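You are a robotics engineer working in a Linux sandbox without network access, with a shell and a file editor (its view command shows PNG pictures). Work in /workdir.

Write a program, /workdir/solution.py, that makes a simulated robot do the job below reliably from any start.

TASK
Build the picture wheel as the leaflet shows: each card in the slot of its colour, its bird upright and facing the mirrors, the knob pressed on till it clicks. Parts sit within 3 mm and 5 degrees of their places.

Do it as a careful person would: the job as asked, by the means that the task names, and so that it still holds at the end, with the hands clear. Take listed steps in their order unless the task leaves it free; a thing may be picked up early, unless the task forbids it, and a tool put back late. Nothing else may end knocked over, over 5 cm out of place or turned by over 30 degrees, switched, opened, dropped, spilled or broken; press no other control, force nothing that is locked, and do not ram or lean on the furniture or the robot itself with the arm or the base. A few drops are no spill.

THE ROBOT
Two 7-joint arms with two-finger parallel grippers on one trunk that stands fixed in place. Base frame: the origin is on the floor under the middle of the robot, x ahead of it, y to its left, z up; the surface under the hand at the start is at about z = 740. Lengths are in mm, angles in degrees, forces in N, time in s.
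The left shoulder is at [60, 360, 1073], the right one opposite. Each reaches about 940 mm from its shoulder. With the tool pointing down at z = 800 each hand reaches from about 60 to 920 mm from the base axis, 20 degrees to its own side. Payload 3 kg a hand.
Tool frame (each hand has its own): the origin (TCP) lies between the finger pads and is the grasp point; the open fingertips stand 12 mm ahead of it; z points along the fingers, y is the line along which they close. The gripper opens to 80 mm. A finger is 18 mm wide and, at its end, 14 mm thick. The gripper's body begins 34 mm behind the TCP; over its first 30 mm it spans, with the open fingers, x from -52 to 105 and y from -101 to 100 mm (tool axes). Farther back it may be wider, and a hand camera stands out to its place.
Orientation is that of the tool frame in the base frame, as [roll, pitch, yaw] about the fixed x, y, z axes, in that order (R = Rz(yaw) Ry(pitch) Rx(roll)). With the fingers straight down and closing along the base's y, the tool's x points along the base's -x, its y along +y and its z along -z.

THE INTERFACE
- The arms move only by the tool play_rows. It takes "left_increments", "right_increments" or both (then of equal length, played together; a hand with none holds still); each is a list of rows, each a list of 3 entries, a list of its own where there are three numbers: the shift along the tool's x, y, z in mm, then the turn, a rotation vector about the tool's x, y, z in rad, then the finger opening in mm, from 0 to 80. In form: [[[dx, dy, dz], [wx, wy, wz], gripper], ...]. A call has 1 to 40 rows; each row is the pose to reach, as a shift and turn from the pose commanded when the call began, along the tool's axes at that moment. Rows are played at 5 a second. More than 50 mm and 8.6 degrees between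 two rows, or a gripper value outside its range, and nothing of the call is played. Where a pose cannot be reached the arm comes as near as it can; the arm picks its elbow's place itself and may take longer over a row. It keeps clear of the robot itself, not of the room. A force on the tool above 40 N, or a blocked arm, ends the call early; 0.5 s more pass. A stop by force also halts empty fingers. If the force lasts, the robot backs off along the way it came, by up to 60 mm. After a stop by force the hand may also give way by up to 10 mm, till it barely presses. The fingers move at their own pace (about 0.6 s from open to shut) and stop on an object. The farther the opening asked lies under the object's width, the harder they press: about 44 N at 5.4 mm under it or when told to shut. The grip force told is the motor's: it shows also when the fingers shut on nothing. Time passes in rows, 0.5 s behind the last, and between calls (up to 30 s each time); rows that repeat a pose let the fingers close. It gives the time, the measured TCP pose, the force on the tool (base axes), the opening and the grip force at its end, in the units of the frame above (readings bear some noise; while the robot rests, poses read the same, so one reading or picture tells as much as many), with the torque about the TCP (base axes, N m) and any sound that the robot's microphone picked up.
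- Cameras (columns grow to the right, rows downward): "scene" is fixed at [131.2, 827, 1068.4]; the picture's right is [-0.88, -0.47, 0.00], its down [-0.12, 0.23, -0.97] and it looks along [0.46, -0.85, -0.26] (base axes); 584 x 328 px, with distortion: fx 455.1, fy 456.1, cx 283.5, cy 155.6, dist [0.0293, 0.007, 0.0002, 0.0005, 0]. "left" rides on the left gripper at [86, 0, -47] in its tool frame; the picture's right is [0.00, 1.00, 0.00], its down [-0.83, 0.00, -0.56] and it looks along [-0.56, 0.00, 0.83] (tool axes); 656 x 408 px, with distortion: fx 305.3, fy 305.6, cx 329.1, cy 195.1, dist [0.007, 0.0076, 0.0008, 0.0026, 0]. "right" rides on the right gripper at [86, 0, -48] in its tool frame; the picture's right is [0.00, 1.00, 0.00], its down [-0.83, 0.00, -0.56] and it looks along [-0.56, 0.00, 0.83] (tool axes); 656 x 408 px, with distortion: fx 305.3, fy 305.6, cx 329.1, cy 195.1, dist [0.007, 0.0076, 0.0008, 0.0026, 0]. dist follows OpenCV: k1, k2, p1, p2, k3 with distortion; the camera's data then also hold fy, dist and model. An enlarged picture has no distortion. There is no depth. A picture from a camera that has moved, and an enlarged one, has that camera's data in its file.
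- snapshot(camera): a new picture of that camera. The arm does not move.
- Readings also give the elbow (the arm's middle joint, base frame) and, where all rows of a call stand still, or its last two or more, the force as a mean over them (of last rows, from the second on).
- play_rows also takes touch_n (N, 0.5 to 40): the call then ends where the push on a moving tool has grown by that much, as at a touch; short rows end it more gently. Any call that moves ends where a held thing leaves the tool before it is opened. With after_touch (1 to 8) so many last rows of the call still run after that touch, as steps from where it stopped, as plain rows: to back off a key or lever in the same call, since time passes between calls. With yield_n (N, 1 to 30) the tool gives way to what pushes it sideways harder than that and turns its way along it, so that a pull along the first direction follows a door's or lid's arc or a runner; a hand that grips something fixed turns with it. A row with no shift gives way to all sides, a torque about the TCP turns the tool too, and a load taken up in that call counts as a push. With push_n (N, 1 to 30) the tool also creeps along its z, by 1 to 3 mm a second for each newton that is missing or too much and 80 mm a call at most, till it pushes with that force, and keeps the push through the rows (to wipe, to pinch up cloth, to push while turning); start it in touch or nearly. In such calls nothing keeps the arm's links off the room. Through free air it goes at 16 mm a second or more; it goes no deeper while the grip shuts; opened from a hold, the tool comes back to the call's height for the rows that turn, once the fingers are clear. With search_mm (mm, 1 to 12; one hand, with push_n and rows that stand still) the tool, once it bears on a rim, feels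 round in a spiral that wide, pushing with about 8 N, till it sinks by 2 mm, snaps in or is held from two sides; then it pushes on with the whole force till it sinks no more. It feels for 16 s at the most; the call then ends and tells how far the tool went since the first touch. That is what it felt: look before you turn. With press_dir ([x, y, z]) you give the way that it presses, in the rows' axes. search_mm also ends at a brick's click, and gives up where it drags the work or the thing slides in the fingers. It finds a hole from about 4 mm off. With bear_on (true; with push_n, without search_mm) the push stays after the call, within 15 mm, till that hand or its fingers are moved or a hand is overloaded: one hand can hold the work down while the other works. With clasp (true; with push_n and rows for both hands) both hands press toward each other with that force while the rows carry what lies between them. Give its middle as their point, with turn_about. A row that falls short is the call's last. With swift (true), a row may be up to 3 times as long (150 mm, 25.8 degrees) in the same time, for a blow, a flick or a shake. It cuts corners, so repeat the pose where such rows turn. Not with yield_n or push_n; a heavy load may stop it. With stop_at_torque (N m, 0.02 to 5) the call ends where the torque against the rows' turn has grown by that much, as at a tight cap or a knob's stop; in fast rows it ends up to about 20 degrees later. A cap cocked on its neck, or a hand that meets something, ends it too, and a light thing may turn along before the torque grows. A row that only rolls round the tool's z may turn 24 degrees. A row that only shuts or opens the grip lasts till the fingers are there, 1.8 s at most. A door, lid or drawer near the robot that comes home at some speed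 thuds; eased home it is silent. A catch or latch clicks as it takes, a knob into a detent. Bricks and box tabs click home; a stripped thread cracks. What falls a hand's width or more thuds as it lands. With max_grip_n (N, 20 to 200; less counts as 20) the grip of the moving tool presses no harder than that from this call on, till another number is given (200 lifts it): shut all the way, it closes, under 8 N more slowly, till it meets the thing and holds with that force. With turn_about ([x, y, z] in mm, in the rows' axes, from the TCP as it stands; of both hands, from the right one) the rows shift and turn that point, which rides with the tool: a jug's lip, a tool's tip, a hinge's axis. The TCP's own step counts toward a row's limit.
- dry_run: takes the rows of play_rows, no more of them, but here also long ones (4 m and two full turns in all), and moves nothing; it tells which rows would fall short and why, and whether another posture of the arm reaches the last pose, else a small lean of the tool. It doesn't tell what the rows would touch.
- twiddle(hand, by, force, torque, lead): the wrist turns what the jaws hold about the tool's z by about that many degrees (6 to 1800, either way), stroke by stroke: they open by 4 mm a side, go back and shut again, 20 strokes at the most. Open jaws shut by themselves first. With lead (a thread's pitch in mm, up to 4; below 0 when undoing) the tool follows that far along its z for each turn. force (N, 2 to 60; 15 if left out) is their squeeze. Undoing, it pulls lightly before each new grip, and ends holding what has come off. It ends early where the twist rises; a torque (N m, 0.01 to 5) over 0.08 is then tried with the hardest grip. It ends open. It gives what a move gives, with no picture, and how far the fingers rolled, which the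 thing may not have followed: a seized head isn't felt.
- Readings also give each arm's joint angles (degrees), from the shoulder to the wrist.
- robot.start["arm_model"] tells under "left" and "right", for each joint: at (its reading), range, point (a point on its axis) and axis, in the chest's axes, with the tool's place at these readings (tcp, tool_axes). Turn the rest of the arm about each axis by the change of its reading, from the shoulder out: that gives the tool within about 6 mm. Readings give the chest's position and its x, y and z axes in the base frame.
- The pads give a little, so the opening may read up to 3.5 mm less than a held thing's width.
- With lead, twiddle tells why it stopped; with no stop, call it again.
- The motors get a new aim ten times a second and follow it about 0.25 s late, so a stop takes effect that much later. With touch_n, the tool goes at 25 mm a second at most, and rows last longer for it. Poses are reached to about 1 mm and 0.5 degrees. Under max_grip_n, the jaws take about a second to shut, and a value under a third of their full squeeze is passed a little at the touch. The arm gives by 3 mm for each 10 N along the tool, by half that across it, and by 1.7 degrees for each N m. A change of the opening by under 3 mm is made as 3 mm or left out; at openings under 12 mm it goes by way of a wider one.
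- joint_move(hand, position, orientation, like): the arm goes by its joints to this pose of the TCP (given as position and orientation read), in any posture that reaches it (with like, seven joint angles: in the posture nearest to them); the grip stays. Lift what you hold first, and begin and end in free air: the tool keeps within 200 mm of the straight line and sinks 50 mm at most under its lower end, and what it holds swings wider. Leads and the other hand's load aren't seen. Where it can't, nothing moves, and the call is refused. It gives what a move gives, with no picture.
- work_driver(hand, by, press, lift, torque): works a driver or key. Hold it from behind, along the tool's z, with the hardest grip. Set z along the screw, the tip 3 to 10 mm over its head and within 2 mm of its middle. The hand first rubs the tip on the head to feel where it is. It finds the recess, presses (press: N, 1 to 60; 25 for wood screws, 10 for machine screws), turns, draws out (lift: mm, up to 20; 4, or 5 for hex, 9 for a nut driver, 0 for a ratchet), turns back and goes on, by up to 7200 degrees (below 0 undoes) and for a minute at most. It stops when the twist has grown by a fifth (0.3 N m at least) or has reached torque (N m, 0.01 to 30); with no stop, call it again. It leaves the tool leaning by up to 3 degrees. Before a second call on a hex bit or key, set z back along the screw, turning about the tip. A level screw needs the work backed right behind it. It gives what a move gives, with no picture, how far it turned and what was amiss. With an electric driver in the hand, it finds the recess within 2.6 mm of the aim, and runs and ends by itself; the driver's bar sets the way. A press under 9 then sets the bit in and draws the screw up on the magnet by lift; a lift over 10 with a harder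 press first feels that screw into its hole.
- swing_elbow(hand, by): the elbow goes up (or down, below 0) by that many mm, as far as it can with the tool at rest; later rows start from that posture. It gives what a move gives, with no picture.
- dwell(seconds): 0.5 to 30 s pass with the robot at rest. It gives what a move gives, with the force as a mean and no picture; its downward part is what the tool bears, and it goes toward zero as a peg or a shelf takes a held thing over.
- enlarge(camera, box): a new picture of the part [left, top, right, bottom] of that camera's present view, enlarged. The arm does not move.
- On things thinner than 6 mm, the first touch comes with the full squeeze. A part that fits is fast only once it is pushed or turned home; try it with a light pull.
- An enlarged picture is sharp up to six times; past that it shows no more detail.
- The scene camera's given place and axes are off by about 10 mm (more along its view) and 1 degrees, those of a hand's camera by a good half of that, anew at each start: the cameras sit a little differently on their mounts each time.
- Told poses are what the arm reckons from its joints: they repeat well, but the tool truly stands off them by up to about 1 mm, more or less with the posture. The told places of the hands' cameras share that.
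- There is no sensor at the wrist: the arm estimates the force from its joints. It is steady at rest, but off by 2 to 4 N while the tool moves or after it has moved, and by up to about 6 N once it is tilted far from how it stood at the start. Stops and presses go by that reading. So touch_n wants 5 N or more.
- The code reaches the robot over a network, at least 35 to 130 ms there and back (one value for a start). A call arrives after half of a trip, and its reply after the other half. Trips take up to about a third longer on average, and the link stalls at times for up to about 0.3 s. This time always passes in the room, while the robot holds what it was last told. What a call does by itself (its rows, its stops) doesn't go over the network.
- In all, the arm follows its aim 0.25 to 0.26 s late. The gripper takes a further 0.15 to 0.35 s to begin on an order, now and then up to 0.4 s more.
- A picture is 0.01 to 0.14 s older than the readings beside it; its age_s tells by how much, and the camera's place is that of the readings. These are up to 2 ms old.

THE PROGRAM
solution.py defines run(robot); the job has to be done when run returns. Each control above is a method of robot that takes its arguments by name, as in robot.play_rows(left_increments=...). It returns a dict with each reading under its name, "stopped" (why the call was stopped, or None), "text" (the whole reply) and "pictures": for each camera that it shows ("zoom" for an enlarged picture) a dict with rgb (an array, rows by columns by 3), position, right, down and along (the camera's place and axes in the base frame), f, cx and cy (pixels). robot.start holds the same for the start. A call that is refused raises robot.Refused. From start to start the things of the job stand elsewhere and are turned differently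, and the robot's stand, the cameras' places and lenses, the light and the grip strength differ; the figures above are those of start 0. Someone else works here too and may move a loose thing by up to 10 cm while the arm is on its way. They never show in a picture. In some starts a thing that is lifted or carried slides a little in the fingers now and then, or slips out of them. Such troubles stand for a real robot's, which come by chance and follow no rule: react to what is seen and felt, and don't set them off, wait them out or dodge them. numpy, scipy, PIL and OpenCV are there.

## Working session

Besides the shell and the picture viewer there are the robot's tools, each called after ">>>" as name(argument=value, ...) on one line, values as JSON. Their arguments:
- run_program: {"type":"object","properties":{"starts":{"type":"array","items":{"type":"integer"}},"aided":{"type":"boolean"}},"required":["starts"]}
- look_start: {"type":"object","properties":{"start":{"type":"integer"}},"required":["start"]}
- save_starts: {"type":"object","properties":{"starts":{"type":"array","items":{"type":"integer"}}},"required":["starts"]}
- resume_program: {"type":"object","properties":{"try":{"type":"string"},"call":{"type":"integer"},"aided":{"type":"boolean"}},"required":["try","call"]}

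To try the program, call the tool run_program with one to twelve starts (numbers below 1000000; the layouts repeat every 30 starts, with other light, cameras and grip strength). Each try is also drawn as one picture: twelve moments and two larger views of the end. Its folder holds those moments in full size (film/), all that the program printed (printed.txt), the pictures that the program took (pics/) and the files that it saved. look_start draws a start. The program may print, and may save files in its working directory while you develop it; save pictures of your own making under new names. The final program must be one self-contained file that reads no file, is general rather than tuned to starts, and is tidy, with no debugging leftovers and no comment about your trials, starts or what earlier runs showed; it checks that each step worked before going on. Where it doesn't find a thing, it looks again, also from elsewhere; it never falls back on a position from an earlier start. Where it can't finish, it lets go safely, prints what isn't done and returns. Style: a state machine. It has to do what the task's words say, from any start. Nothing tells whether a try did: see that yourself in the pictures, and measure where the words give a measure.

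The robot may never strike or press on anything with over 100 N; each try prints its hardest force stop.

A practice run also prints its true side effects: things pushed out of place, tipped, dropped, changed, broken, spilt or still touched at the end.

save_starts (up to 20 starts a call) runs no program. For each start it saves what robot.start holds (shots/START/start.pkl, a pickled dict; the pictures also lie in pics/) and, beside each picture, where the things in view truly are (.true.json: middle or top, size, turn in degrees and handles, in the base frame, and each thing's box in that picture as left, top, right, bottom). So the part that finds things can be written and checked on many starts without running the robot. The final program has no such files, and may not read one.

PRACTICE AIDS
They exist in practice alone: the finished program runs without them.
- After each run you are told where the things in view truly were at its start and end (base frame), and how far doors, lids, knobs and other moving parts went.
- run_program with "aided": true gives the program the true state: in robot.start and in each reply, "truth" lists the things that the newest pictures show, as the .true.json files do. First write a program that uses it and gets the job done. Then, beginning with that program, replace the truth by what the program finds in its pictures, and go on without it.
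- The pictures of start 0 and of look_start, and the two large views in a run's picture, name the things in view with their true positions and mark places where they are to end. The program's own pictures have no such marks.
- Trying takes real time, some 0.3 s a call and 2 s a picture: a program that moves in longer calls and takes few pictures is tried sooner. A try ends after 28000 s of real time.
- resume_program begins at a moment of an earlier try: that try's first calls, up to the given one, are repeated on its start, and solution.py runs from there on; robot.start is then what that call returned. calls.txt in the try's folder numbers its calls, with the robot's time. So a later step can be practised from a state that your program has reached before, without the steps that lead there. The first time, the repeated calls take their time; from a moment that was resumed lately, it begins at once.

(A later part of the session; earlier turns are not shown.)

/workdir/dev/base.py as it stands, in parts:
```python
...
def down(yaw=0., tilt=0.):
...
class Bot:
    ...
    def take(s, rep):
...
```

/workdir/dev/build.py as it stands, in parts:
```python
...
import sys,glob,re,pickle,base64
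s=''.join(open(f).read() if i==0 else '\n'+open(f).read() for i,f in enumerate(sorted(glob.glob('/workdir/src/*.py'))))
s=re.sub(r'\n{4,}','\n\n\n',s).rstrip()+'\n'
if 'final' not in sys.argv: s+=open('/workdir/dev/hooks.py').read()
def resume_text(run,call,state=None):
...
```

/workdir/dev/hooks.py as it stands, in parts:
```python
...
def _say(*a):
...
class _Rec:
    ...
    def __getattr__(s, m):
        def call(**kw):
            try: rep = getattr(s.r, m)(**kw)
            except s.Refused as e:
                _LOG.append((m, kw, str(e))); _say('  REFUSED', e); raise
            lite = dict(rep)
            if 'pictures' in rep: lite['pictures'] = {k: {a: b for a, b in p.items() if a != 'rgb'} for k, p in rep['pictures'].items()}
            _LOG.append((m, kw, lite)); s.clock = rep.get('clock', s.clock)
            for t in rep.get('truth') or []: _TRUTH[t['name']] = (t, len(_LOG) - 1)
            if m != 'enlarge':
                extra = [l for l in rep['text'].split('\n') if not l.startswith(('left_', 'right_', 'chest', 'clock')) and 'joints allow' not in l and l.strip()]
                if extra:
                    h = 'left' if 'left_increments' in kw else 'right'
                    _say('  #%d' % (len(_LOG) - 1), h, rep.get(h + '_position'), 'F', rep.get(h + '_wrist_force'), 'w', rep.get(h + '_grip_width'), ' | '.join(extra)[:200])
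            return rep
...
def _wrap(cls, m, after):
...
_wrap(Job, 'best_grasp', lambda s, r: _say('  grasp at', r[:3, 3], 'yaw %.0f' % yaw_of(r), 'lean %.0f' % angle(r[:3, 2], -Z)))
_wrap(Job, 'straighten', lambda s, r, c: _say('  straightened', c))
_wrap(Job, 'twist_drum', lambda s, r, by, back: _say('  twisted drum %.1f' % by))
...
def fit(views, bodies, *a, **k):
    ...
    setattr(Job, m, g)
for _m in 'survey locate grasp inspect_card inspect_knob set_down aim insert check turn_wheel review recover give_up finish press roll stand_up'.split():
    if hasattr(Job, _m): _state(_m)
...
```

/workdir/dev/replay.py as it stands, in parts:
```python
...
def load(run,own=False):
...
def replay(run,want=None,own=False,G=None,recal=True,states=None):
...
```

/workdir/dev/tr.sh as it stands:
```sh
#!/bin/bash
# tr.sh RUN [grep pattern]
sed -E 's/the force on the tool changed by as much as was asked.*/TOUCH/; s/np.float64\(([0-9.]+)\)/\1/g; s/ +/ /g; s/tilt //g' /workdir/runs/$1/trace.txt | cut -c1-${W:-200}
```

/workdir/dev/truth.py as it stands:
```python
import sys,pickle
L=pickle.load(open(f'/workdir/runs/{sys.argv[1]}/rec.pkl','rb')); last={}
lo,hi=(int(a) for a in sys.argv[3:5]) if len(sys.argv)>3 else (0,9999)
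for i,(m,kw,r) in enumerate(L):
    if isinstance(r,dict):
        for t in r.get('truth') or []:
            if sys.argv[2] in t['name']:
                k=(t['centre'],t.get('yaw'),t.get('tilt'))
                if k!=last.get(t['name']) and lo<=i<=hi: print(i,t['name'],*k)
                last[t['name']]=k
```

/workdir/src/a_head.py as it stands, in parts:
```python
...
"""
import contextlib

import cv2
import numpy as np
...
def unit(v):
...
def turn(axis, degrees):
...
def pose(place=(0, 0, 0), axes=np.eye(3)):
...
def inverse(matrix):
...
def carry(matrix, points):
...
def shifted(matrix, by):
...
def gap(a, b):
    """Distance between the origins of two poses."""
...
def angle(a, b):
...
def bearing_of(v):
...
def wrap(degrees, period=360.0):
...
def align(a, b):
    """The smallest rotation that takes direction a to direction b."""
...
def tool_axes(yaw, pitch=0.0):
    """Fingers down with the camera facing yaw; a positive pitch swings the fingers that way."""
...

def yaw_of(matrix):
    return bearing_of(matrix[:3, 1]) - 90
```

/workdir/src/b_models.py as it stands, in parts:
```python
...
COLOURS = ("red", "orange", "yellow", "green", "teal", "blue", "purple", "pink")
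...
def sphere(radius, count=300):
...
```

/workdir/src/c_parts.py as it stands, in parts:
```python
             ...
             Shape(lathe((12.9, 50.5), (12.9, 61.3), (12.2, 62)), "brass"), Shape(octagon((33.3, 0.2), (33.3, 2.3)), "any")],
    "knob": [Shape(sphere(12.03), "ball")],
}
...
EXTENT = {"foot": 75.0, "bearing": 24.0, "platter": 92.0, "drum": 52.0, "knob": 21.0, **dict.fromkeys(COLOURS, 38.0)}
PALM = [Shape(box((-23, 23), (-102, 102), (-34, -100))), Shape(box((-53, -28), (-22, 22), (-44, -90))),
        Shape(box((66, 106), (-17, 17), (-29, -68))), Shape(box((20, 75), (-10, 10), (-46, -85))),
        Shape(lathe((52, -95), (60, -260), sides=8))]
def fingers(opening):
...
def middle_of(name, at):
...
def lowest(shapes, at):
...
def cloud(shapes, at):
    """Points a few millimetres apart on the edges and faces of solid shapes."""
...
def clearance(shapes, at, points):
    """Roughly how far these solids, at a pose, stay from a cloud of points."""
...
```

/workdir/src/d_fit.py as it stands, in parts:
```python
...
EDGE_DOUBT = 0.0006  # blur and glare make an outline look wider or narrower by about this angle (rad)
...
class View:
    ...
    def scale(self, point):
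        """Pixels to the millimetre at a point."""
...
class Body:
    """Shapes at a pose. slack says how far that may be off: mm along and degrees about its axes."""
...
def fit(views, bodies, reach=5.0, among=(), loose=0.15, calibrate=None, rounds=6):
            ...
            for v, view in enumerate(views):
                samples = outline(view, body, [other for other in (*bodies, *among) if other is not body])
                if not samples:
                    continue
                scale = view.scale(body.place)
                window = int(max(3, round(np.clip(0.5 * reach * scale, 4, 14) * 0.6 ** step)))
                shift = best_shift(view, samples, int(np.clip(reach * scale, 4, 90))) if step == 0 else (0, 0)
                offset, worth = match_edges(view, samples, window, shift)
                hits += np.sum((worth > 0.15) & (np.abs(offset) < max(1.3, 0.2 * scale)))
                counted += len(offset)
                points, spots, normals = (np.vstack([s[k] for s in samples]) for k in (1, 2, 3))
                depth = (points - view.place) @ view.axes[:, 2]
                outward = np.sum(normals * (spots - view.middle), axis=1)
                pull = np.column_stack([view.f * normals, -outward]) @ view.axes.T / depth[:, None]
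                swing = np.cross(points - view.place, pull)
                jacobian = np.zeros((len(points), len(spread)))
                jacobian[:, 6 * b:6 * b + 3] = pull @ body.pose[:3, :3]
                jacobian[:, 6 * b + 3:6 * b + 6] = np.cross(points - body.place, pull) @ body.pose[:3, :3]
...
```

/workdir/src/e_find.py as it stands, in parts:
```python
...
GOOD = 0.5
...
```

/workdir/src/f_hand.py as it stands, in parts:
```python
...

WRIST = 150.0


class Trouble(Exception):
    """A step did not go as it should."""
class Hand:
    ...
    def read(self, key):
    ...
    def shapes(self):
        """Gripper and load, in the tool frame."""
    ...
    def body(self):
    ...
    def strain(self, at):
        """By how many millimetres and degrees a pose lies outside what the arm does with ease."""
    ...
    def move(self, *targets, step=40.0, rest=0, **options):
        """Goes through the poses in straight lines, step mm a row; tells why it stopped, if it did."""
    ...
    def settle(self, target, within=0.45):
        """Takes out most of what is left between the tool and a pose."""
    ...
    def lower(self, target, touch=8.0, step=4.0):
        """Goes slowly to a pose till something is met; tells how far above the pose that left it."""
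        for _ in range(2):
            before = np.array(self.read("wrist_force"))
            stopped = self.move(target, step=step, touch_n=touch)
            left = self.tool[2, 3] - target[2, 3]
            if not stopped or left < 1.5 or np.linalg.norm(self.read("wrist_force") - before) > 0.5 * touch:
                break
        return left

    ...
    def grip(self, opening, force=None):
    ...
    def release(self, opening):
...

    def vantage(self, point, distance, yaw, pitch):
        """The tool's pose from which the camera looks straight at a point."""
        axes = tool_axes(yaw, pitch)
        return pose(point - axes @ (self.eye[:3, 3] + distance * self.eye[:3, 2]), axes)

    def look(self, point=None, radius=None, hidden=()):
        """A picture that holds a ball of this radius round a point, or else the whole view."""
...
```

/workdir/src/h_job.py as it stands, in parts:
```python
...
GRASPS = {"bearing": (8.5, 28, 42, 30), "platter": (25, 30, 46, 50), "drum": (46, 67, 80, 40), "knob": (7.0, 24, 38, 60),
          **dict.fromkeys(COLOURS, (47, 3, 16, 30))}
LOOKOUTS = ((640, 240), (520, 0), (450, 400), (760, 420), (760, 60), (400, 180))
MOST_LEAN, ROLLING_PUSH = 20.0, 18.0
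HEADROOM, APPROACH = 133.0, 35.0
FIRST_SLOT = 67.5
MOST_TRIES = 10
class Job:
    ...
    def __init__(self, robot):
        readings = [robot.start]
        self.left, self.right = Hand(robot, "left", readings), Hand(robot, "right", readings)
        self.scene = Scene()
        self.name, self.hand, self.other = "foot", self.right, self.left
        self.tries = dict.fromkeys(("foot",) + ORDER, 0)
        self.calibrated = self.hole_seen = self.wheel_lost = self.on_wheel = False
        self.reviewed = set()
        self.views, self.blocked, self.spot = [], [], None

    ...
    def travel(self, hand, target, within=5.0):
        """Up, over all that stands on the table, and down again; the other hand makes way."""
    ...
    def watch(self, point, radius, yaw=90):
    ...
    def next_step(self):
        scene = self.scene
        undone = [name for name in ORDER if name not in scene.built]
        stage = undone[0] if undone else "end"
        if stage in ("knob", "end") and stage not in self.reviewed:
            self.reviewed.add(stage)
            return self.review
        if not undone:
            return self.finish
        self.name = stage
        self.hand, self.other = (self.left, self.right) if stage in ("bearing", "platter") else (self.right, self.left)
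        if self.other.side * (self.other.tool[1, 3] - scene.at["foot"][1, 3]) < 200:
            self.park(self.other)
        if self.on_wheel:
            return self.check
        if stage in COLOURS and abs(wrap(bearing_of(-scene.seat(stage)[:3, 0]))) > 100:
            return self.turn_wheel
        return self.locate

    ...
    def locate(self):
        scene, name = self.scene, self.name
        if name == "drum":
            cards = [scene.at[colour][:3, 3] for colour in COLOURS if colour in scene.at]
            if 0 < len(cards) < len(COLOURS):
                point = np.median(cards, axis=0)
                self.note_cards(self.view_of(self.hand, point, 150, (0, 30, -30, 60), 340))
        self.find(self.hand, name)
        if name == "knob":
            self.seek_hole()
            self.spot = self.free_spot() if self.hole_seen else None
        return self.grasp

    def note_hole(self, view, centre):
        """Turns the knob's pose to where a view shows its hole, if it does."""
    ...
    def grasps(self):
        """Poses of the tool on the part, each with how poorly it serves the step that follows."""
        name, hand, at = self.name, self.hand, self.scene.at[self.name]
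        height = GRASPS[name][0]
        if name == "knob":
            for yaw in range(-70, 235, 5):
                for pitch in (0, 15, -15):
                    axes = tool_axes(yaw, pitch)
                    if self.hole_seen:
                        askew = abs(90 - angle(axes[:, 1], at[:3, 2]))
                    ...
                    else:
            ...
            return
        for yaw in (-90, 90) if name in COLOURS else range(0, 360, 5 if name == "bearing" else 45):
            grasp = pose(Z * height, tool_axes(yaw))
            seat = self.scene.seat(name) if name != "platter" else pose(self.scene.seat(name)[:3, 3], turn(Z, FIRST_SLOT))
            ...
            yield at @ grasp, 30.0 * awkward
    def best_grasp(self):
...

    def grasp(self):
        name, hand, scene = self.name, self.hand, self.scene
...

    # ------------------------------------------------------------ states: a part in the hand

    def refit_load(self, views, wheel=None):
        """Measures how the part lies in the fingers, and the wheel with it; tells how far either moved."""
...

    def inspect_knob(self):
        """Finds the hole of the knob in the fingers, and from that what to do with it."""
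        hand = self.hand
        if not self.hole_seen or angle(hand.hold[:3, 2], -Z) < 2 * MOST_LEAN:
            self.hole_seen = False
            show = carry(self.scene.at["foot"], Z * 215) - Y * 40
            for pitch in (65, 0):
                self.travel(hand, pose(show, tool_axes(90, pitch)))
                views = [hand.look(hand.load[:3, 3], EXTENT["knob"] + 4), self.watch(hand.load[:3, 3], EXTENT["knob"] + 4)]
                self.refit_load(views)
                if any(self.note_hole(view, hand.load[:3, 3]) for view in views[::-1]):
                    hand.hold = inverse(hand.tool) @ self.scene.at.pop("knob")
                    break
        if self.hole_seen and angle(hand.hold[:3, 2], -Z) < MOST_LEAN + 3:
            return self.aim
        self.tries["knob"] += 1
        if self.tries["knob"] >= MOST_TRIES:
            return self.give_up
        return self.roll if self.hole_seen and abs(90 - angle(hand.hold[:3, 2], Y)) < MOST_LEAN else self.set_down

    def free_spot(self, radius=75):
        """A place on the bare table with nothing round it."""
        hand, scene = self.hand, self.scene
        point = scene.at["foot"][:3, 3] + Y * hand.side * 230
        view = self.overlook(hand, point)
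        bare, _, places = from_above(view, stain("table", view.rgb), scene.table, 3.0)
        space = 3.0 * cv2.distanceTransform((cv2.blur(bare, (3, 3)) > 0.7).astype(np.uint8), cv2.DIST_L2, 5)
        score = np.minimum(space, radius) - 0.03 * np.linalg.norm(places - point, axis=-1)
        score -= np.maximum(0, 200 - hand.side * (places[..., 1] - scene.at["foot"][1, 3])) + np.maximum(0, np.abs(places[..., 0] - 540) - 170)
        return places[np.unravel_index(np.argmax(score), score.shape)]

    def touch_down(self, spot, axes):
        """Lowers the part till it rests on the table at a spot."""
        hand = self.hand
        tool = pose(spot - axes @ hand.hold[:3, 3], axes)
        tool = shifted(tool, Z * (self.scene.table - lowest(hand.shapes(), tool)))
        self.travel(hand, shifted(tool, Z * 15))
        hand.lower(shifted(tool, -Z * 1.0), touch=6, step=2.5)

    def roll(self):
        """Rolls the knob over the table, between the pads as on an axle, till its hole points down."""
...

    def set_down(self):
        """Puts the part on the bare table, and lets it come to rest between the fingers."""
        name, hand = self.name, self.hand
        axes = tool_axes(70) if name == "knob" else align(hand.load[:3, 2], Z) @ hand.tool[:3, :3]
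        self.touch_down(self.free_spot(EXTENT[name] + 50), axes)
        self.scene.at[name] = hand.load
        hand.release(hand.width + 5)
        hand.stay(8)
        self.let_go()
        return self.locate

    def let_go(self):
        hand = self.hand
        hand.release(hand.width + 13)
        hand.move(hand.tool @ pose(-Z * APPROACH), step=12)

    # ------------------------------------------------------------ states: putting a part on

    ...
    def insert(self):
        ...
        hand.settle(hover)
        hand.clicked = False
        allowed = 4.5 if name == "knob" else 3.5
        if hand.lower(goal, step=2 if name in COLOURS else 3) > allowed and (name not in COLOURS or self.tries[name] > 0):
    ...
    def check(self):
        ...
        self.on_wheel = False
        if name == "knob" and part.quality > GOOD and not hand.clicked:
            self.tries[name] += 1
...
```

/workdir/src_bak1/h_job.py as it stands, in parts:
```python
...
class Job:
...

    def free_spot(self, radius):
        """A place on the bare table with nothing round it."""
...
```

```bash
cd /workdir && python dev/build.py 015_start4@389@locate >/dev/null && python dev/replay.py runs/019_start4 55 61 | tail -5; python - <<'EOF'
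import sys; sys.path.insert(0,'/workdir/dev')
import build
G={'__name__':'x'}; exec(build.s,G); globals().update(G)
for p in (-60,-45,-30,-15,0,15,25,38):
    t=pose((0,0,751),tool_axes(0,p))@pose(-Z*7)
    print(p,'palm %.0f fingers %.0f'%(lowest(PALM,t),lowest(fingers(38),t)))
import pickle
st=pickle.load(open('/workdir/shots/0/start.pkl','rb'))
print(st['arm_model']['right'])
EOF
```

```text
  #78 right [315.8, -181.1, 1076.5] F [1.1, 2.9, 2.0] w 13.0 stops so far: 7, the hardest at 100 N
  #80 right [384.8, -139.4, 893.5] F [-0.8, 2.4, 1.2] w 13.0 stops so far: 7, the hardest at 100 N
  #82 right [412.4, -171.1, 894.3] F [-0.2, 2.0, 2.2] w 13.0 stops so far: 7, the hardest at 100 N
  measure knob False [ 419.6 -138.3  747.1]  q 0.24
  TROUBLE the knob is nowhere to be seen #83 q [0.24]
-60 palm 731 fingers 740
-45 palm 750 fingers 741
-30 palm 769 fingers 742
-15 palm 785 fingers 744
0 palm 787 fingers 746
15 palm 758 fingers 744
25 palm 739 fingers 742
38 palm 714 fingers 741
{'at': [-0.1, -30.75, -0.34, 147.62, -0.18, 63.17, -0.44], 'range': [[-164.0, 164.0], [-99.0, 99.0], [-164.0, 164.0], [6.0, 174.0], [-164.0, 164.0], [-33.0, 179.0], [-209.0, 119.0]], 'point': [[60.0, -360.0, 0.0], [60.0, -360.0, 0.0], [-101.6, -359.7, 271.6], [-30.7, -360.3, 313.8], [349.2, -362.6, 213.8], [349.2, -362.6, 213.8], [437.1, -363.1, 106.7]], 'axis': [[0.0, 0.0, 1.0], [0.0017, 1.0, 0.0], [-0.5113, 0.0009, 0.8594], [0.0068, 1.0, 0.003], [0.892, -0.0047, -0.452], [0.0054, 1.0, 0.0003], [-0.0006, 0.0003, -1.0]], 'slides': [False, False, False, False, False, False, False], 'tcp': [437.0, -363.0, 6.7], 'tool_axes': [[-1.0, -0.0022, 0.0006], [-0.0022, 1.0, 0.0003], [-0.0006, 0.0003, -1.0]]}
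```

View /workdir/tmp/a.png

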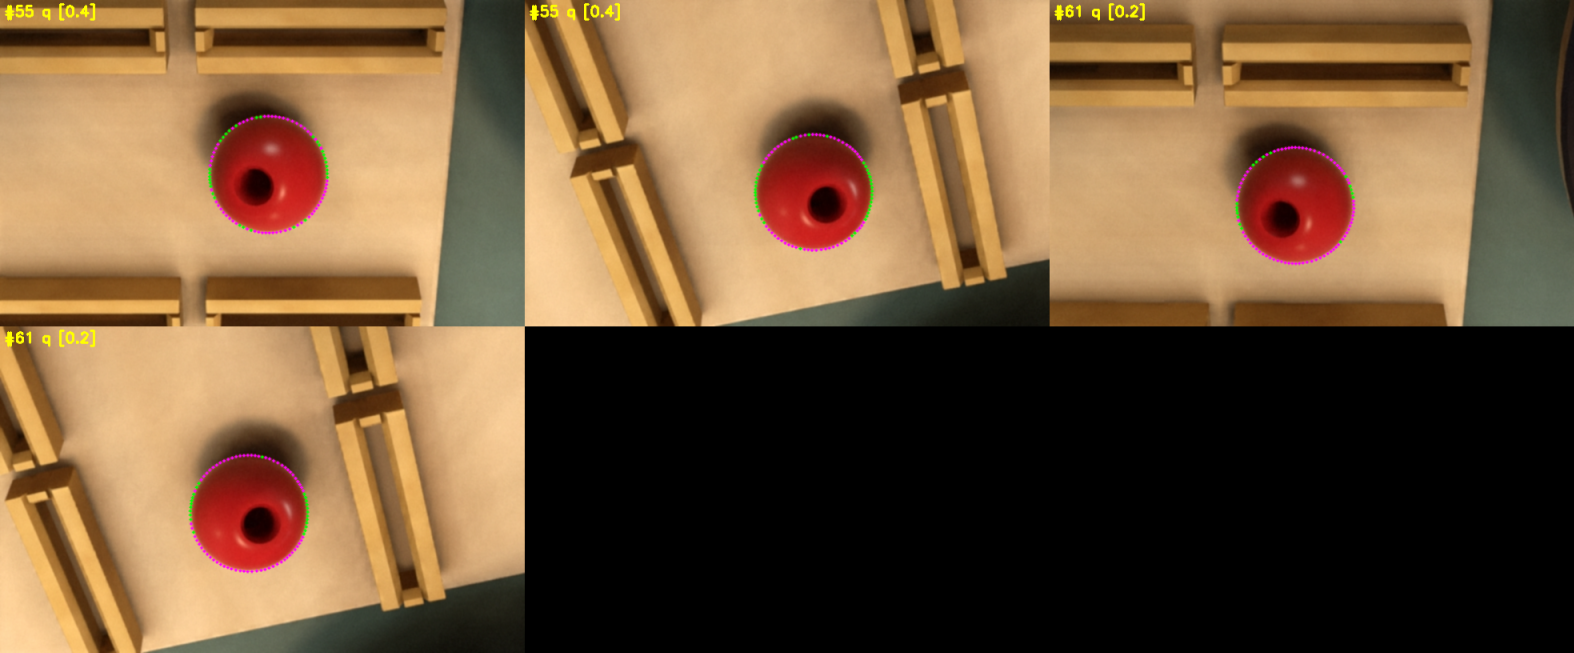

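```bash
cd /workdir && cat > tmp/d1.py <<'EOF'
import sys; sys.path.insert(0,'/workdir/dev')
import replay, numpy as np, io, contextlib, cv2
with contextlib.redirect_stdout(io.StringIO()): G=replay.replay('runs/019_start4',[55])
E=[f for f in G['_FITS'] if f[0]==55]
for e in E: print(e[2][0].place, e[3])
n,views,bodies,q,among,errs=E[-1]
for v,er in zip(views,errs):
    v.error=er
    S=G['outline'](v,bodies[0],among); off,w=G['match_edges'](v,S,5)
    print('scale',v.scale(bodies[0].place),'err',er[:3]); print(off[::4].round(1)); print((w[::4]*10).round(0))
EOF
python tmp/d1.py; python dev/truth.py 019_start4 knob 40 62
```

```text
[ 415.5 -138.3  758.6] [np.float64(0.1945945945945946)]
[ 415.5 -138.3  758.6] [np.float64(0.19672131147540983)]
[ 415.7 -138.1  758. ] [np.float64(0.3825136612021858)]
scale 6.145316228372435 err [-0.3  0.2 -0. ]
[-1.4 -1.5 -1.4 -1.3 -1.7 -1.5 -1.6 -1.2 -1.3 -1.3 -1.3 -0.9 -1.8 -2.2  1.2 -1.8 -1.2 -1.9 -1.6 -1.3 -1.2 -0.9 -1.2]
[9. 9. 9. 9. 9. 9. 9. 9. 9. 8. 6. 6. 6. 5. 4. 4. 4. 5. 6. 6. 6. 8. 8.]
scale 6.088428402031321 err [ 0.3 -0.2  0. ]
[-1.2 -0.9 -1.3 -1.3 -1.7 -1.6 -1.6 -1.4 -1.6 -1.3 -1.4 -0.8 -0.7 -1.3 -1.8 -1.5 -1.2 -1.5 -1.  -1.5 -2.1 -1.3 -1. ]
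[9. 9. 9. 9. 9. 9. 9. 9. 9. 9. 9. 9. 8. 6. 5. 4. 4. 5. 5. 3. 6. 8. 8.]
41 ball knob [432.0, -136.0, 760.0] 15.0 133
42 ball knob [417.0, -130.0, 759.0] -22.0 154
43 ball knob [416.0, -139.0, 759.0] -35.0 157
44 ball knob [415.0, -138.0, 759.0] -35.0 157
```

```bash
cd /workdir && cat > dev/ed.py <<'EOF'
J,E,F,H,S,A,C,M=('/workdir/src/'+n for n in ('h_job.py','e_find.py','d_fit.py','f_hand.py','g_scene.py','a_head.py','c_parts.py','b_models.py'))
K='/workdir/dev/hooks.py'
def sub(path, old, new):
    s=open(path).read()
    assert s.count(old)==1, (path, old[:70], s.count(old))
    open(path,'w').write(s.replace(old,new))
def cut(path, start, end, new):
    s=open(path).read(); assert s.count(start)==1,(start,s.count(start)); a=s.index(start); b=s.index(end,a+1)
    open(path,'w').write(s[:a]+new+s[b:])
EOF
python - <<'EOF'
import sys; sys.path.insert(0,'/workdir/dev')
from ed import *
sub(F,'''                hits += np.sum((worth > 0.15) & (np.abs(offset) < max(1.3, 0.2 * scale)))
''','''                bias = np.clip(np.median(offset), -1.5 * EDGE_DOUBT * view.f, 1.5 * EDGE_DOUBT * view.f)
                hits += np.sum((worth > 0.15) & (np.abs(offset - bias) < max(1.3, 0.2 * scale)))
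''')
sub(C,'sphere(12.03)','sphere(11.98)')
sub(A,'''def yaw_of(matrix):
    return bearing_of(matrix[:3, 1]) - 90
''','''def yaw_of(tool):
    """The yaw that the tool has once it is swung upright the shortest way."""
    (x, y, z), across = tool[:3, 2], tool[:3, 1]
    return bearing_of(across[:2] + across[2] * np.array([x, y]) / max(1 - z, 1e-6)) - 90
''')
sub(A,'import contextlib\n','import contextlib\nimport itertools\n')
sub(H,'''        """Goes slowly to a pose till something is met; tells how far above the pose that left it."""
''','''        """Goes slowly to a pose till something is met; tells how far short of the pose that left it."""
        way = unit((target - self.tool)[:3, 3])
''')
sub(H,'left = self.tool[2, 3] - target[2, 3]','left = (target - self.tool)[:3, 3] @ way')
sub(H,'''    def vantage(self''','''    def let_go(self, back=APPROACH):
        self.release(self.width + 13)
        self.move(self.tool @ pose(-Z * back), step=12)

    def vantage(self''')
sub(H,'WRIST = 150.0\n','WRIST, APPROACH = 150.0, 35.0\n')
sub(J,'HEADROOM, APPROACH = 133.0, 35.0\n','HEADROOM = 133.0\nMEETING = np.array([480.0, 0.0, 250.0])\n')
sub(J,'MOST_LEAN, ROLLING_PUSH = 20.0, 18.0\n','MOST_LEAN = 24.0\n')
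sub(J,'self.views, self.blocked, self.spot = [], [], None','self.views, self.blocked = [], []')
sub(J,'''            self.spot = self.free_spot() if self.hole_seen else None
''','')
cut(J,'''            for yaw in range(-70, 235, 5):''','''            return
        for yaw in (-90, 90)''','''            for yaw, pitch in itertools.product(range(0, 360, 5), (0, -15, -30, 12)):
                axes = tool_axes(yaw, pitch)
                if self.hole_seen:
                    hole = axes.T @ -at[:3, 2]
                    cost = min(angle(hole, Z), 10 + min(angle(hole, way) for way in EASY_HOLES)) / 3
                else:
                    cost = abs(pitch) / 5
                yield pose(at[:3, 3], axes) @ pose(-Z * height), cost + abs(pitch) / 15
''')
sub(J,'MOST_LEAN = 24.0\n','''MOST_LEAN = 24.0
# Ways in which the knob's hole may face, in the tool frame, for one handing over to make it face down.
EASY_HOLES = [turn(axis, by) @ -Z for axis in (X, -X, Y) for by in range(0, 60, 10)]
''')
cut(J,'    def grasp(self):','    # ------------------------------------------------------------ states: a part in the hand','''    def take(self, hand, hold, standoff):
        """Has a last look at the part, and shuts the fingers on it so that it lies in them at hold."""
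        name, scene, partner = self.name, self.scene, self.partner(hand)
        _, width, opening, force = GRASPS[name]
        hand.opening = float(opening)
        self.travel(hand, scene.at[name] @ inverse(hold) @ pose(-Z * standoff))
        view = hand.look(middle_of(name, scene.at[name]), EXTENT[name] + 6, [partner.body()])
        if partner.part:
            slack = (1, 1, 1) + (0.5 * (name != "knob"),) * 3
        else:
            slack = (2, 0.2, 0.2, 0.2, 0.5, 0.5) if name in COLOURS else (2, 2, 0.5 + (name == "knob")) + (0.5 * (name != "knob"),) * 3
        part = fit([view], [Body(scene.shapes(name), scene.at[name], slack)], 4, scene.bodies(but=name))
        if part.quality < 0.8 * GOOD or gap(part.pose, scene.at[name]) > 3 + bool(partner.part):
            raise Trouble(f"the {name} is not where it was")
        tool = part.pose @ inverse(hold)
        hand.settle(tool @ pose(-Z * (APPROACH - 10)), within=0.7)
        if hand.lower(tool, step=3) > 2.5:
            self.blocked.append(tool)
            raise Trouble(f"the fingers met something on their way to the {name}")
        hand.grip(0, force)
        if not max(1.0, width - 5) < hand.width < width + 2.5:
            raise Trouble(f"the fingers did not close on the {name}")
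        hand.part, hand.hold, hand.hold_width = name, hold, hand.width
        del scene.at[name]

    def grasp(self):
        name, hand, scene = self.name, self.hand, self.scene
        if name == "bearing" and scene.at[name][2, 2] < 0:
            scene.at[name] = scene.at[name] @ pose(axes=turn(X, 180))
        self.take(hand, inverse(self.best_grasp()) @ scene.at[name], APPROACH)
        hand.move(shifted(hand.tool, Z * 25), step=8)
        return self.inspect_knob if name == "knob" else self.aim

''')
cut(J,'    def inspect_knob(self):','    def free_spot','''    def inspect_knob(self):
        """Finds the hole of the knob in the fingers; unless it can face down, the other hand takes over."""
        hand = self.hand
        if self.hole_seen and angle(hand.hold[:3, 2], -Z) > 2 * MOST_LEAN:
            return self.hand_over
        self.hole_seen = False
        show = carry(self.scene.at["foot"], Z * 215) + Y * 40 * hand.side
        for pitch in (65, 0):
            self.travel(hand, pose(show, tool_axes(-90 * hand.side, pitch)))
            views = [hand.look(hand.load[:3, 3], EXTENT["knob"] + 4), self.watch(hand.load[:3, 3], EXTENT["knob"] + 4)]
            self.refit_load(views)
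            if any(self.note_hole(view, hand.load[:3, 3]) for view in views[::-1]):
                hand.hold = inverse(hand.tool) @ self.scene.at.pop("knob")
                return self.aim if angle(hand.hold[:3, 2], -Z) < MOST_LEAN else self.hand_over
        return self.hand_over

    def takeovers(self):
        """Poses of the free hand on the part, in the frame of the hand that has it, each with its cost."""
        hold, steps = self.hand.hold, range(-60, 61, 10)
        for about_y, about_x, spin in itertools.product(steps, steps, (90, -90)):
            axes = turn(Y, about_y) @ turn(X, 180 + about_x) @ turn(Z, spin)
            lean = angle(axes[:, 2], -hold[:3, 2])
            cost = self.hole_seen * (lean / 2 if lean < MOST_LEAN - 4 else 35 - lean / 10)
            yield pose(hold[:3, 3], axes) @ pose(-Z * GRASPS["knob"][0]), cost + np.hypot(about_y, about_x) / 15

    def best_meeting(self):
        """Poses of both tools, leaning toward each other, in which they can hold the part together."""
        giver, taker = self.hand, self.other
        tips, palm = cloud(fingers(giver.width), pose()), cloud(PALM, pose())
        jaws = fingers(GRASPS[self.name][2])
        best, least = None, np.inf
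        for grasp, cost in sorted(self.takeovers(), key=lambda each: each[1]):
            if cost >= least:
                break
            on_way = [grasp @ pose(-Z * back) for back in (0, 12, 25)]
            if any(min(clearance(jaws, at, tips) + 5, clearance(jaws + PALM, at, palm), clearance(PALM, at, tips)) < 6 for at in on_way):
                continue
            level = align(Z - grasp[:3, 2], Y * taker.side)
            for spin in range(0, 360, 15):
                axes = turn(Y, spin) @ level
                tool = pose(MEETING + Z * self.scene.table - axes @ giver.hold[:3, 3], axes)
                total = cost + sum(hand.strain(at) + max(0, abs(hand.roll(at)) - 95) / 4 + max(0, angle(at[:3, 2], -Z) - 70) / 10
                                   for hand, at in ((giver, tool), (taker, tool @ grasp)))
                if total < least:
                    best, least = (tool, grasp), total
        if best is None:
            raise Trouble(f"the {self.name} cannot be handed over")
        return best

    def hand_over(self):
        """Passes the part to the other hand, in which it lies another way round."""
        name, giver, taker = self.name, self.hand, self.other
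        self.tries[name] += 1
        if self.tries[name] >= MOST_TRIES:
            return self.give_up
        tool, grasp = self.best_meeting()
        self.travel(giver, tool)
        self.refit_load([giver.look(middle_of(name, giver.load), EXTENT[name] + 6)])
        self.scene.at[name] = giver.load
        try:
            self.take(taker, inverse(self.best_meeting()[1]) @ giver.hold, 2 * APPROACH)
        except Trouble:
            self.scene.at.pop(name)
            taker.let_go()
            raise
        self.hand, self.other = taker, giver
        giver.let_go(2 * APPROACH)
        return self.inspect_knob

''')
cut(J,'    def touch_down','    # ------------------------------------------------------------ states: putting','''    def set_down(self):
        """Puts the part on the bare table."""
        name, hand, scene = self.name, self.hand, self.scene
        spot = self.free_spot(EXTENT[name] + 50)
        axes = tool_axes(-70 * hand.side) if name == "knob" else align(hand.load[:3, 2], Z) @ hand.tool[:3, :3]
        tool = pose(spot - axes @ hand.hold[:3, 3], axes)
        tool = shifted(tool, Z * (scene.table - lowest(hand.shapes(), tool)))
        self.travel(hand, shifted(tool, Z * 15))
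        hand.lower(shifted(tool, -Z * 1.0), touch=6, step=2.5)
        scene.at[name] = hand.load
        hand.let_go()
        return self.locate

''')
s=open(J).read().replace('self.let_go()','hand.let_go()').replace('def free_spot(self, radius=75)','def free_spot(self, radius)')
open(J,'w').write(s)
sub(J,'''        tool, grasp = self.best_meeting()
''','''        tool, grasp = self.best_meeting()
        hold = inverse(grasp) @ giver.hold
''')
sub(J,'self.take(taker, inverse(self.best_meeting()[1]) @ giver.hold, 2 * APPROACH)','self.take(taker, hold, 2 * APPROACH)')
# hands are set before the review; the click belongs to the job
sub(J,'''        stage = undone[0] if undone else "end"
''','''        stage = undone[0] if undone else "end"
        self.hand, self.other = (self.left, self.right) if stage in ("bearing", "platter") else (self.right, self.left)
''')
sub(J,'''        self.name = stage
        self.hand, self.other = (self.left, self.right) if stage in ("bearing", "platter") else (self.right, self.left)
''','''        self.name = stage
''')
sub(J,'        hand.clicked = False\n','        hand.clicked = self.other.clicked = False\n')
sub(J,'part.quality > GOOD and not hand.clicked:','part.quality > GOOD and not (hand.clicked or self.other.clicked):')
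sub(K,"finish press roll stand_up'","finish press hand_over stand_up'")
sub(K,"_wrap(Job, 'straighten'","_wrap(Job, 'best_meeting', lambda s, r: _say('  meeting: giver yaw %.0f lean %.0f, taker yaw %.0f lean %.0f' % (yaw_of(r[0]), angle(r[0][:3, 2], -Z), yaw_of(r[0] @ r[1]), angle((r[0] @ r[1])[:3, 2], -Z)), 'alpha %.0f -> %.0f' % (angle(s.hand.hold[:3, 2], -Z), angle(r[1][:3, 2], -s.hand.hold[:3, 2]))))\n_wrap(Job, 'take', lambda s, r, hand, *a: _say('  took', hand.name, hand.width, hand.read('wrist_force'), hand.read('joint angles')))\n_wrap(Job, 'straighten'")
sub(K,"extra = [l for l in rep['text'].split('\\n') if not l.startswith(('left_', 'right_', 'chest', 'clock'))","extra = [l for l in rep['text'].split('\\n') if not l.startswith(('left_', 'right_', 'chest', 'clock', 'stops so far'))")
EOF
cat > tmp/t_meet.py <<'EOF'
import sys,pickle,time,copy; sys.path.insert(0,'/workdir/dev')
import build
G={'__name__':'x','_LIVE':True}; exec(build.s,G); globals().update({k:v for k,v in G.items() if not k.startswith('__')})
for _ in range(5):
    t=pose((0,0,0),Rotation.random().as_matrix()); assert abs(wrap(yaw_of(t)-bearing_of(align(t[:3,2],-Z)@t[:3,1])+90))<1e-3
S=[x for x in pickle.load(open('runs/015_start8/snaps.pkl','rb')) if x[0]==371][0]; L=pickle.load(open('runs/015_start8/rec.pkl','rb'))
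class R: start=L[371][2]; clock=0
j=G['_restore'](R,S[2])
for al,az in [(180,0),(157,180),(137,180),(117,180),(105,180),(117,90),(117,-90),(117,0),(137,45),(137,135),(90,180),(78,180),(40,0),(40,90)]:
    h=turn(Z,az)@turn(Y,al)@Z; j.hand.hold=pose((0,0,7),align(-Z,h)); t=time.time(); print(al,az,end=''); j.best_meeting(); 
print(time.time()-t)
EOF
python tmp/t_meet.py
```

```text
180 0  meeting: giver yaw 90 lean 90, taker yaw -180 lean 90 alpha 180 -> 0
157 180  meeting: giver yaw -5 lean 91, taker yaw -85 lean 91 alpha 157 -> 3
137 180  meeting: giver yaw 0 lean 94, taker yaw -90 lean 94 alpha 137 -> 13
117 180  meeting: giver yaw 90 lean 60, taker yaw -180 lean 60 alpha 117 -> 123
105 180  meeting: giver yaw 90 lean 60, taker yaw -180 lean 60 alpha 105 -> 135
117 90  meeting: giver yaw -180 lean 60, taker yaw -90 lean 60 alpha 117 -> 3
117 -90  meeting: giver yaw 27 lean 69, taker yaw -117 lean 69 alpha 117 -> 3
117 0  meeting: giver yaw 90 lean 60, taker yaw -180 lean 60 alpha 117 -> 3
137 45  meeting: giver yaw -213 lean 70, taker yaw -49 lean 70 alpha 137 -> 3
137 135  meeting: giver yaw -180 lean 79, taker yaw -98 lean 79 alpha 137 -> 3
90 180  meeting: giver yaw 90 lean 60, taker yaw -180 lean 60 alpha 90 -> 150
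78 180  meeting: giver yaw 90 lean 60, taker yaw -180 lean 60 alpha 78 -> 162
40 0  meeting: giver yaw -4 lean 81, taker yaw -83 lean 81 alpha 40 -> 152
40 90  meeting: giver yaw 0 lean 70, taker yaw -90 lean 70 alpha 40 -> 180
0.02811431884765625
```

```bash
cd /workdir && python - <<'EOF'
import sys; sys.path.insert(0,'/workdir/dev')
from ed import *
sub(J,'for axis in (X, -X, Y) for by in range(0, 60, 10)]','for axis in (X, -X, -Y) for by in range(0, 61, 10)]')
sub(J,'cost = min(angle(hole, Z), 10 + min(angle(hole, way) for way in EASY_HOLES)) / 3','cost = min(1.4 * angle(hole, Z), 10 + 1.4 * angle(hole, max(EASY_HOLES, key=hole.dot)), 34) / 3')
EOF
python dev/build.py 015_start0@344@locate 015_start3@365@locate 015_start4@389@locate 015_start8@358@locate
```

```text
resume at (344, 'locate')
resume at (365, 'locate')
resume at (389, 'locate')
resume at (358, 'locate')
1719 lines
```

>>> resume_program(try="015_start8", call=358, aided=true)

```text
start 8: the program ran to its end; ended at 672 s after 62 calls; force stops 0; side effects: none; picture: runs/020_start8/film.png
truly, at the start (base frame, mm): walnut wheel foot middle [631.0, 74.0, 799.0], turned -63.0 degrees; brass bearing middle [535.0, 428.0, 753.0], turned 176.0 degrees; slotted platter middle [679.0, 315.0, 762.0], turned -52.0 degrees; mirror drum middle [736.0, -70.0, 775.0], turned 81.0 degrees; red bird card middle [605.0, -183.0, 774.0], turned -90.0 degrees; orange bird card middle [535.0, -237.0, 774.0], turned -90.0 degrees; yellow bird card middle [605.0, -291.0, 774.0], turned -90.0 degrees; green bird card middle [535.0, -129.0, 774.0], turned -90.0 degrees; teal bird card middle [535.0, -291.0, 774.0], turned -90.0 degrees; blue bird card middle [605.0, -237.0, 774.0],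 turned -90.0 degrees; purple bird card middle [535.0, -183.0, 774.0], turned -90.0 degrees; pink bird card middle [605.0, -129.0, 774.0], turned -90.0 degrees; ball knob middle [466.0, -206.0, 751.0], turned -78.0 degrees; bird card board middle [630.0, -210.0, 748.0], turned -90.0 degrees; platter board middle [644.0, 320.0, 750.0], turned -97.0 degrees
truly, at the end (base frame, mm): walnut wheel foot middle [631.0, 74.0, 799.0], turned -63.0 degrees; slotted platter middle [631.0, 74.0, 794.0], turned 154.0 degrees; mirror drum middle [632.0, 74.0, 817.0], turned -161.0 degrees; red bird card middle [600.0, 11.0, 812.0], turned 153.0 degrees; orange bird card middle [565.0, 51.0, 812.0], turned 109.0 degrees; yellow bird card middle [569.0, 105.0, 812.0], turned 64.0 degrees; green bird card middle [609.0, 140.0, 812.0], turned 19.0 degrees; teal bird card middle [662.0, 137.0, 812.0], turned -26.0 degrees; blue bird card middle [697.0, 96.0, 812.0], turned -71.0 degrees; purple bird card middle [694.0, 43.0, 812.0], turned -116.0 degrees; pink bird card middle [654.0, 7.0, 812.0], turned -162.0 degrees; ball knob middle [631.0, 74.0, 861.0], turned -159.0 degrees; platter board middle [644.0, 320.0, 750.0], turned -97.0 degrees; bird card board middle [628.0, -210.0, 748.0], turned -90.0 degrees
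The picture wheel is built.
calls 63 clock 671.7 cpu 4
```

```bash
cd /workdir; W=190 dev/tr.sh 020_start8 | grep -v "at seat [a-jl-z]"
```

```text
[locate knob] #0 t=0
 measure knob True [ 466.5 -206.5 751.6] ERR [ 0.5 -0.5 0.6] 0/180 q 0.98
 hole [-0.3 0.4 10. ] alpha 177 score 0.97 180
[grasp knob] #4 t=562
 grasp at [ 466.5 -206.5 758.6] yaw 35 lean 0
 lower left 0.5 F [-0.4, -0.1, -0.9]
 took right 21.8 [-0.4, -0.5, -1.8] [26.0, 23.4, -3.7, 146.9, 7.2, 9.9, -19.5]
[inspect_knob knob] #12 t=575
[hand_over knob] #12 t=575
 meeting: giver yaw 90 lean 90, taker yaw -180 lean 90 alpha 177 -> 3
 load moved 1.4 hold [-0.5 0.2 8.3] lean 177.3 REL [-1.4 0.6 1.5] q [0.83]
 elbow left [64.9, 26.6, -62.9, 117.9, 29.6, 53.3, -103.9] -> [-0.8, 13.0, 6.8, 119.2, -2.1, 48.1, -82.7]
 lower left 0.3 F [-0.2, 3.4, 1.9]
 took left 22.2 [0.2, 1.9, 0.7] [-60.7, 98.9, 77.1, 145.4, -19.8, 4.1, -175.5]
[inspect_knob knob] #26 t=603
 load moved 0.7 hold [ 0.6 -0.2 7.1] lean 2.7 REL [ 0.4 -0.4 1.2] q [0.88]
 hole [-0.2 -9.2 -4. ] alpha 67 score 0.91 65
[aim knob] #30 t=612
 elbow left [-9.9, 24.4, 36.3, 109.0, -18.2, 52.1, -54.8] -> [22.6, 20.0, 0.8, 109.7, -0.3, 50.2, -66.4]
 load moved 1.8 hold [ 0.5 -0.1 7.2] lean 1.7 REL [-0.4 -0. -0.9] q [0.94, 0.79]
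[insert knob] #35 t=620
 lower left 1.2 F [0.5, 1.4, 3.8]
[press knob] #42 t=628
 lower left 0.8 F [-0.4, -1.5, 4.0]
 pushed [634.0, 72.9, 885.4] [-1.2, -1.1, 13.6] False
 #48 left [633.9, 72.8, 884.4] F [-5.0, 1.2, 22.8] w 0.0 heard: snap
 pushed [633.9, 72.8, 884.4] [-5.0, 1.2, 22.8] True
[check knob] #49 t=641
 at seat knob q 0.92 off [-0.2 -0.4 0.1] lean 0.1 yaw -0.0 ERR [ 1.7 -0.2 -0.4] 0/0 
[review knob] #52 t=643
 elbow left [17.2, -27.0, -32.9, 146.9, -17.2, 57.4, -3.1] -> [-16.2, -22.8, -0.8, 147.5, -0.3, 55.2, -16.7]
 at seat knob q 0.96 off [-0.1 0. 0.2] lean 0.2 yaw -0.0 ERR [ 1.5 -0.7 -0.7] 0/0 
[finish knob] #59 t=659
```

View /workdir/runs/020_start8/film.png

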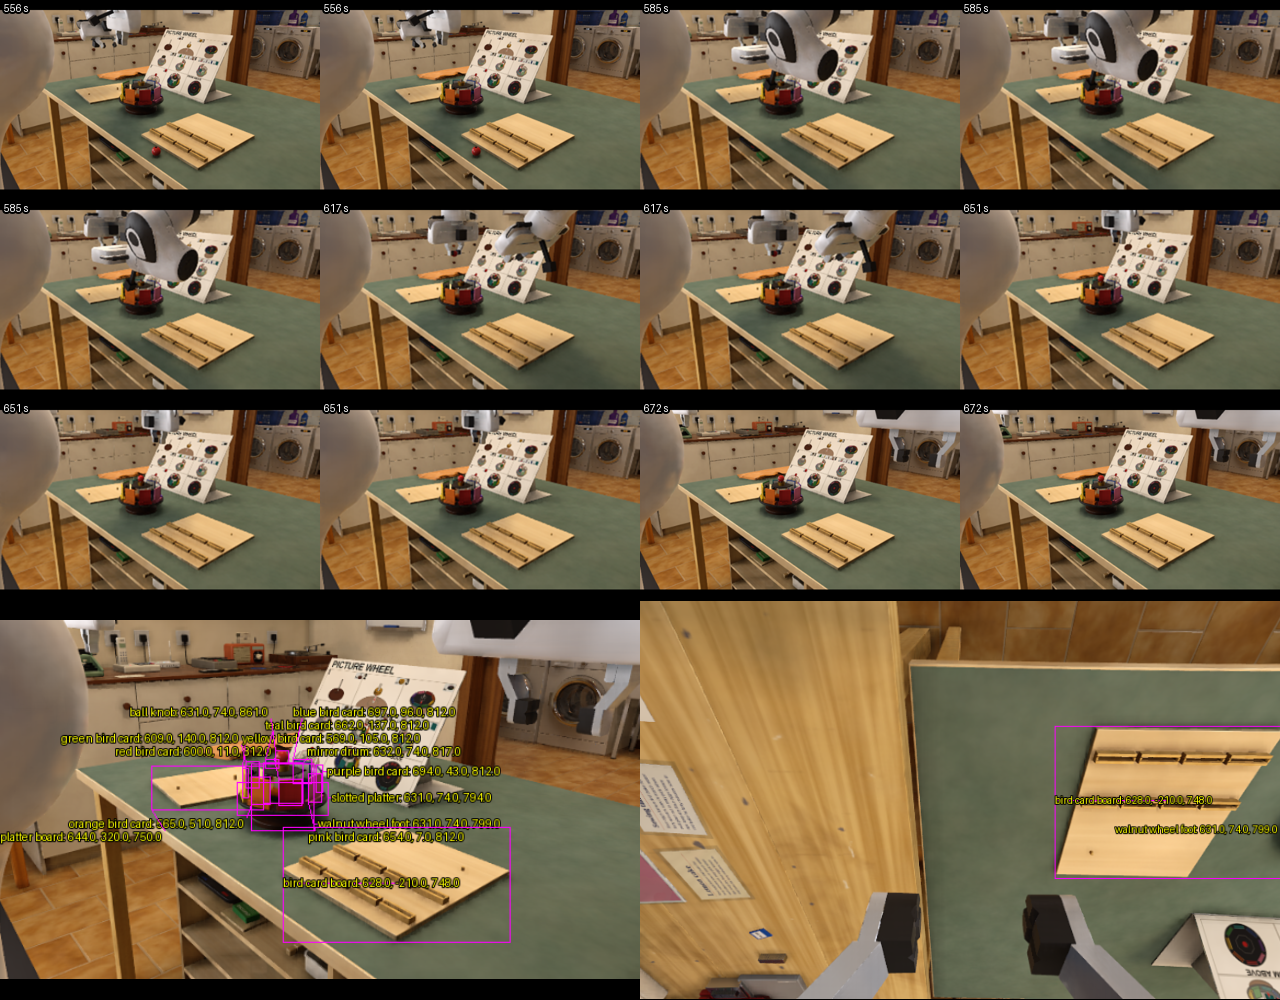

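>>> resume_program(try="015_start4", call=389, aided=true)

```text
start 4: the program ran to its end; ended at 721 s after 67 calls; force stops 0; side effects: none; picture: runs/021_start4/film.png
truly, at the start (base frame, mm): walnut wheel foot middle [372.0, -8.0, 799.0], turned 78.0 degrees; brass bearing middle [386.0, 336.0, 753.0], turned -100.0 degrees; slotted platter middle [519.0, 312.0, 762.0], turned -55.0 degrees; mirror drum middle [549.0, -187.0, 779.0], turned -42.0 degrees; red bird card middle [455.0, -183.0, 774.0], turned -90.0 degrees; orange bird card middle [385.0, -237.0, 774.0], turned -90.0 degrees; yellow bird card middle [455.0, -291.0, 774.0], turned -90.0 degrees; green bird card middle [385.0, -129.0, 774.0], turned -90.0 degrees; teal bird card middle [385.0, -291.0, 774.0], turned -90.0 degrees; blue bird card middle [455.0, -237.0, 774.0], turned -90.0 degrees; purple bird card middle [385.0, -183.0, 774.0], turned -90.0 degrees; pink bird card middle [455.0, -129.0, 774.0], turned -90.0 degrees; ball knob middle [640.0, -293.0, 751.0], turned -91.0 degrees; picture wheel leaflet middle [830.0, 159.0, 873.0], turned -100.0 degrees; bird card board middle [480.0, -210.0, 748.0], turned -90.0 degrees
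truly, at the end (base frame, mm): walnut wheel foot middle [372.0, -9.0, 799.0], turned 78.0 degrees; slotted platter middle [372.0, -8.0, 794.0], turned 150.0 degrees; mirror drum middle [372.0, -9.0, 817.0], turned 105.0 degrees; red bird card middle [337.0, -69.0, 812.0], turned 150.0 degrees; orange bird card middle [305.0, -26.0, 812.0], turned 105.0 degrees; yellow bird card middle [312.0, 27.0, 812.0], turned 60.0 degrees; green bird card middle [355.0, 59.0, 812.0], turned 14.0 degrees; teal bird card middle [407.0, 52.0, 812.0], turned -30.0 degrees; blue bird card middle [440.0, 10.0, 812.0], turned -75.0 degrees; purple bird card middle [432.0, -43.0, 812.0], turned -120.0 degrees; pink bird card middle [390.0, -76.0, 812.0], turned -166.0 degrees; ball knob middle [372.0, -9.0, 861.0], turned -162.0 degrees; platter board middle [485.0, 318.0, 750.0], turned -100.0 degrees; bird card board middle [481.0, -210.0, 748.0], turned -90.0 degrees
The picture wheel is built.
calls 68 clock 721.5 cpu 8
```

>>> resume_program(try="015_start0", call=344, aided=true)

```text
start 0: the program ran to its end; ended at 710 s after 89 calls; force stops 0; side effects: none; picture: runs/022_start0/film.png
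truly, at the start (base frame, mm): walnut wheel foot middle [531.0, 58.0, 799.0], turned 46.0 degrees; brass bearing middle [464.0, 347.0, 753.0], turned -64.0 degrees; slotted platter middle [625.0, 348.0, 762.0], turned -46.0 degrees; mirror drum middle [623.0, -138.0, 779.0], turned -11.0 degrees; red bird card middle [551.0, -157.0, 774.0], turned -84.0 degrees; orange bird card middle [487.0, -218.0, 774.0], turned -84.0 degrees; yellow bird card middle [562.0, -264.0, 774.0], turned -84.0 degrees; green bird card middle [476.0, -110.0, 774.0], turned -84.0 degrees; teal bird card middle [492.0, -271.0, 774.0], turned -84.0 degrees; blue bird card middle [556.0, -211.0, 774.0], turned -84.0 degrees; purple bird card middle [481.0, -164.0, 774.0], turned -84.0 degrees; pink bird card middle [545.0, -103.0, 774.0], turned -84.0 degrees; ball knob middle [389.0, -161.0, 751.0], turned 48.0 degrees; platter board middle [590.0, 349.0, 750.0], turned -91.0 degrees; bird card board middle [578.0, -181.0, 748.0], turned -84.0 degrees
truly, at the end (base frame, mm): walnut wheel foot middle [532.0, 58.0, 799.0], turned 46.0 degrees; brass bearing middle [532.0, 58.0, 775.0], turned -25.0 degrees; slotted platter middle [532.0, 58.0, 794.0], turned 154.0 degrees; mirror drum middle [531.0, 58.0, 817.0], turned 111.0 degrees; red bird card middle [501.0, -5.0, 812.0], turned 154.0 degrees; orange bird card middle [466.0, 35.0, 812.0], turned 109.0 degrees; yellow bird card middle [469.0, 89.0, 812.0], turned 64.0 degrees; green bird card middle [509.0, 124.0, 812.0], turned 19.0 degrees; teal bird card middle [562.0, 121.0, 812.0], turned -26.0 degrees; blue bird card middle [598.0, 81.0, 812.0], turned -71.0 degrees; purple bird card middle [594.0, 28.0, 812.0], turned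 -116.0 degrees; pink bird card middle [555.0, -8.0, 812.0], turned -161.0 degrees; ball knob middle [532.0, 58.0, 861.0], turned 23.0 degrees; platter board middle [590.0, 349.0, 750.0], turned -91.0 degrees; bird card board middle [578.0, -181.0, 748.0], turned -84.0 degrees
The picture wheel is built.
calls 90 clock 709.5 cpu 9
```

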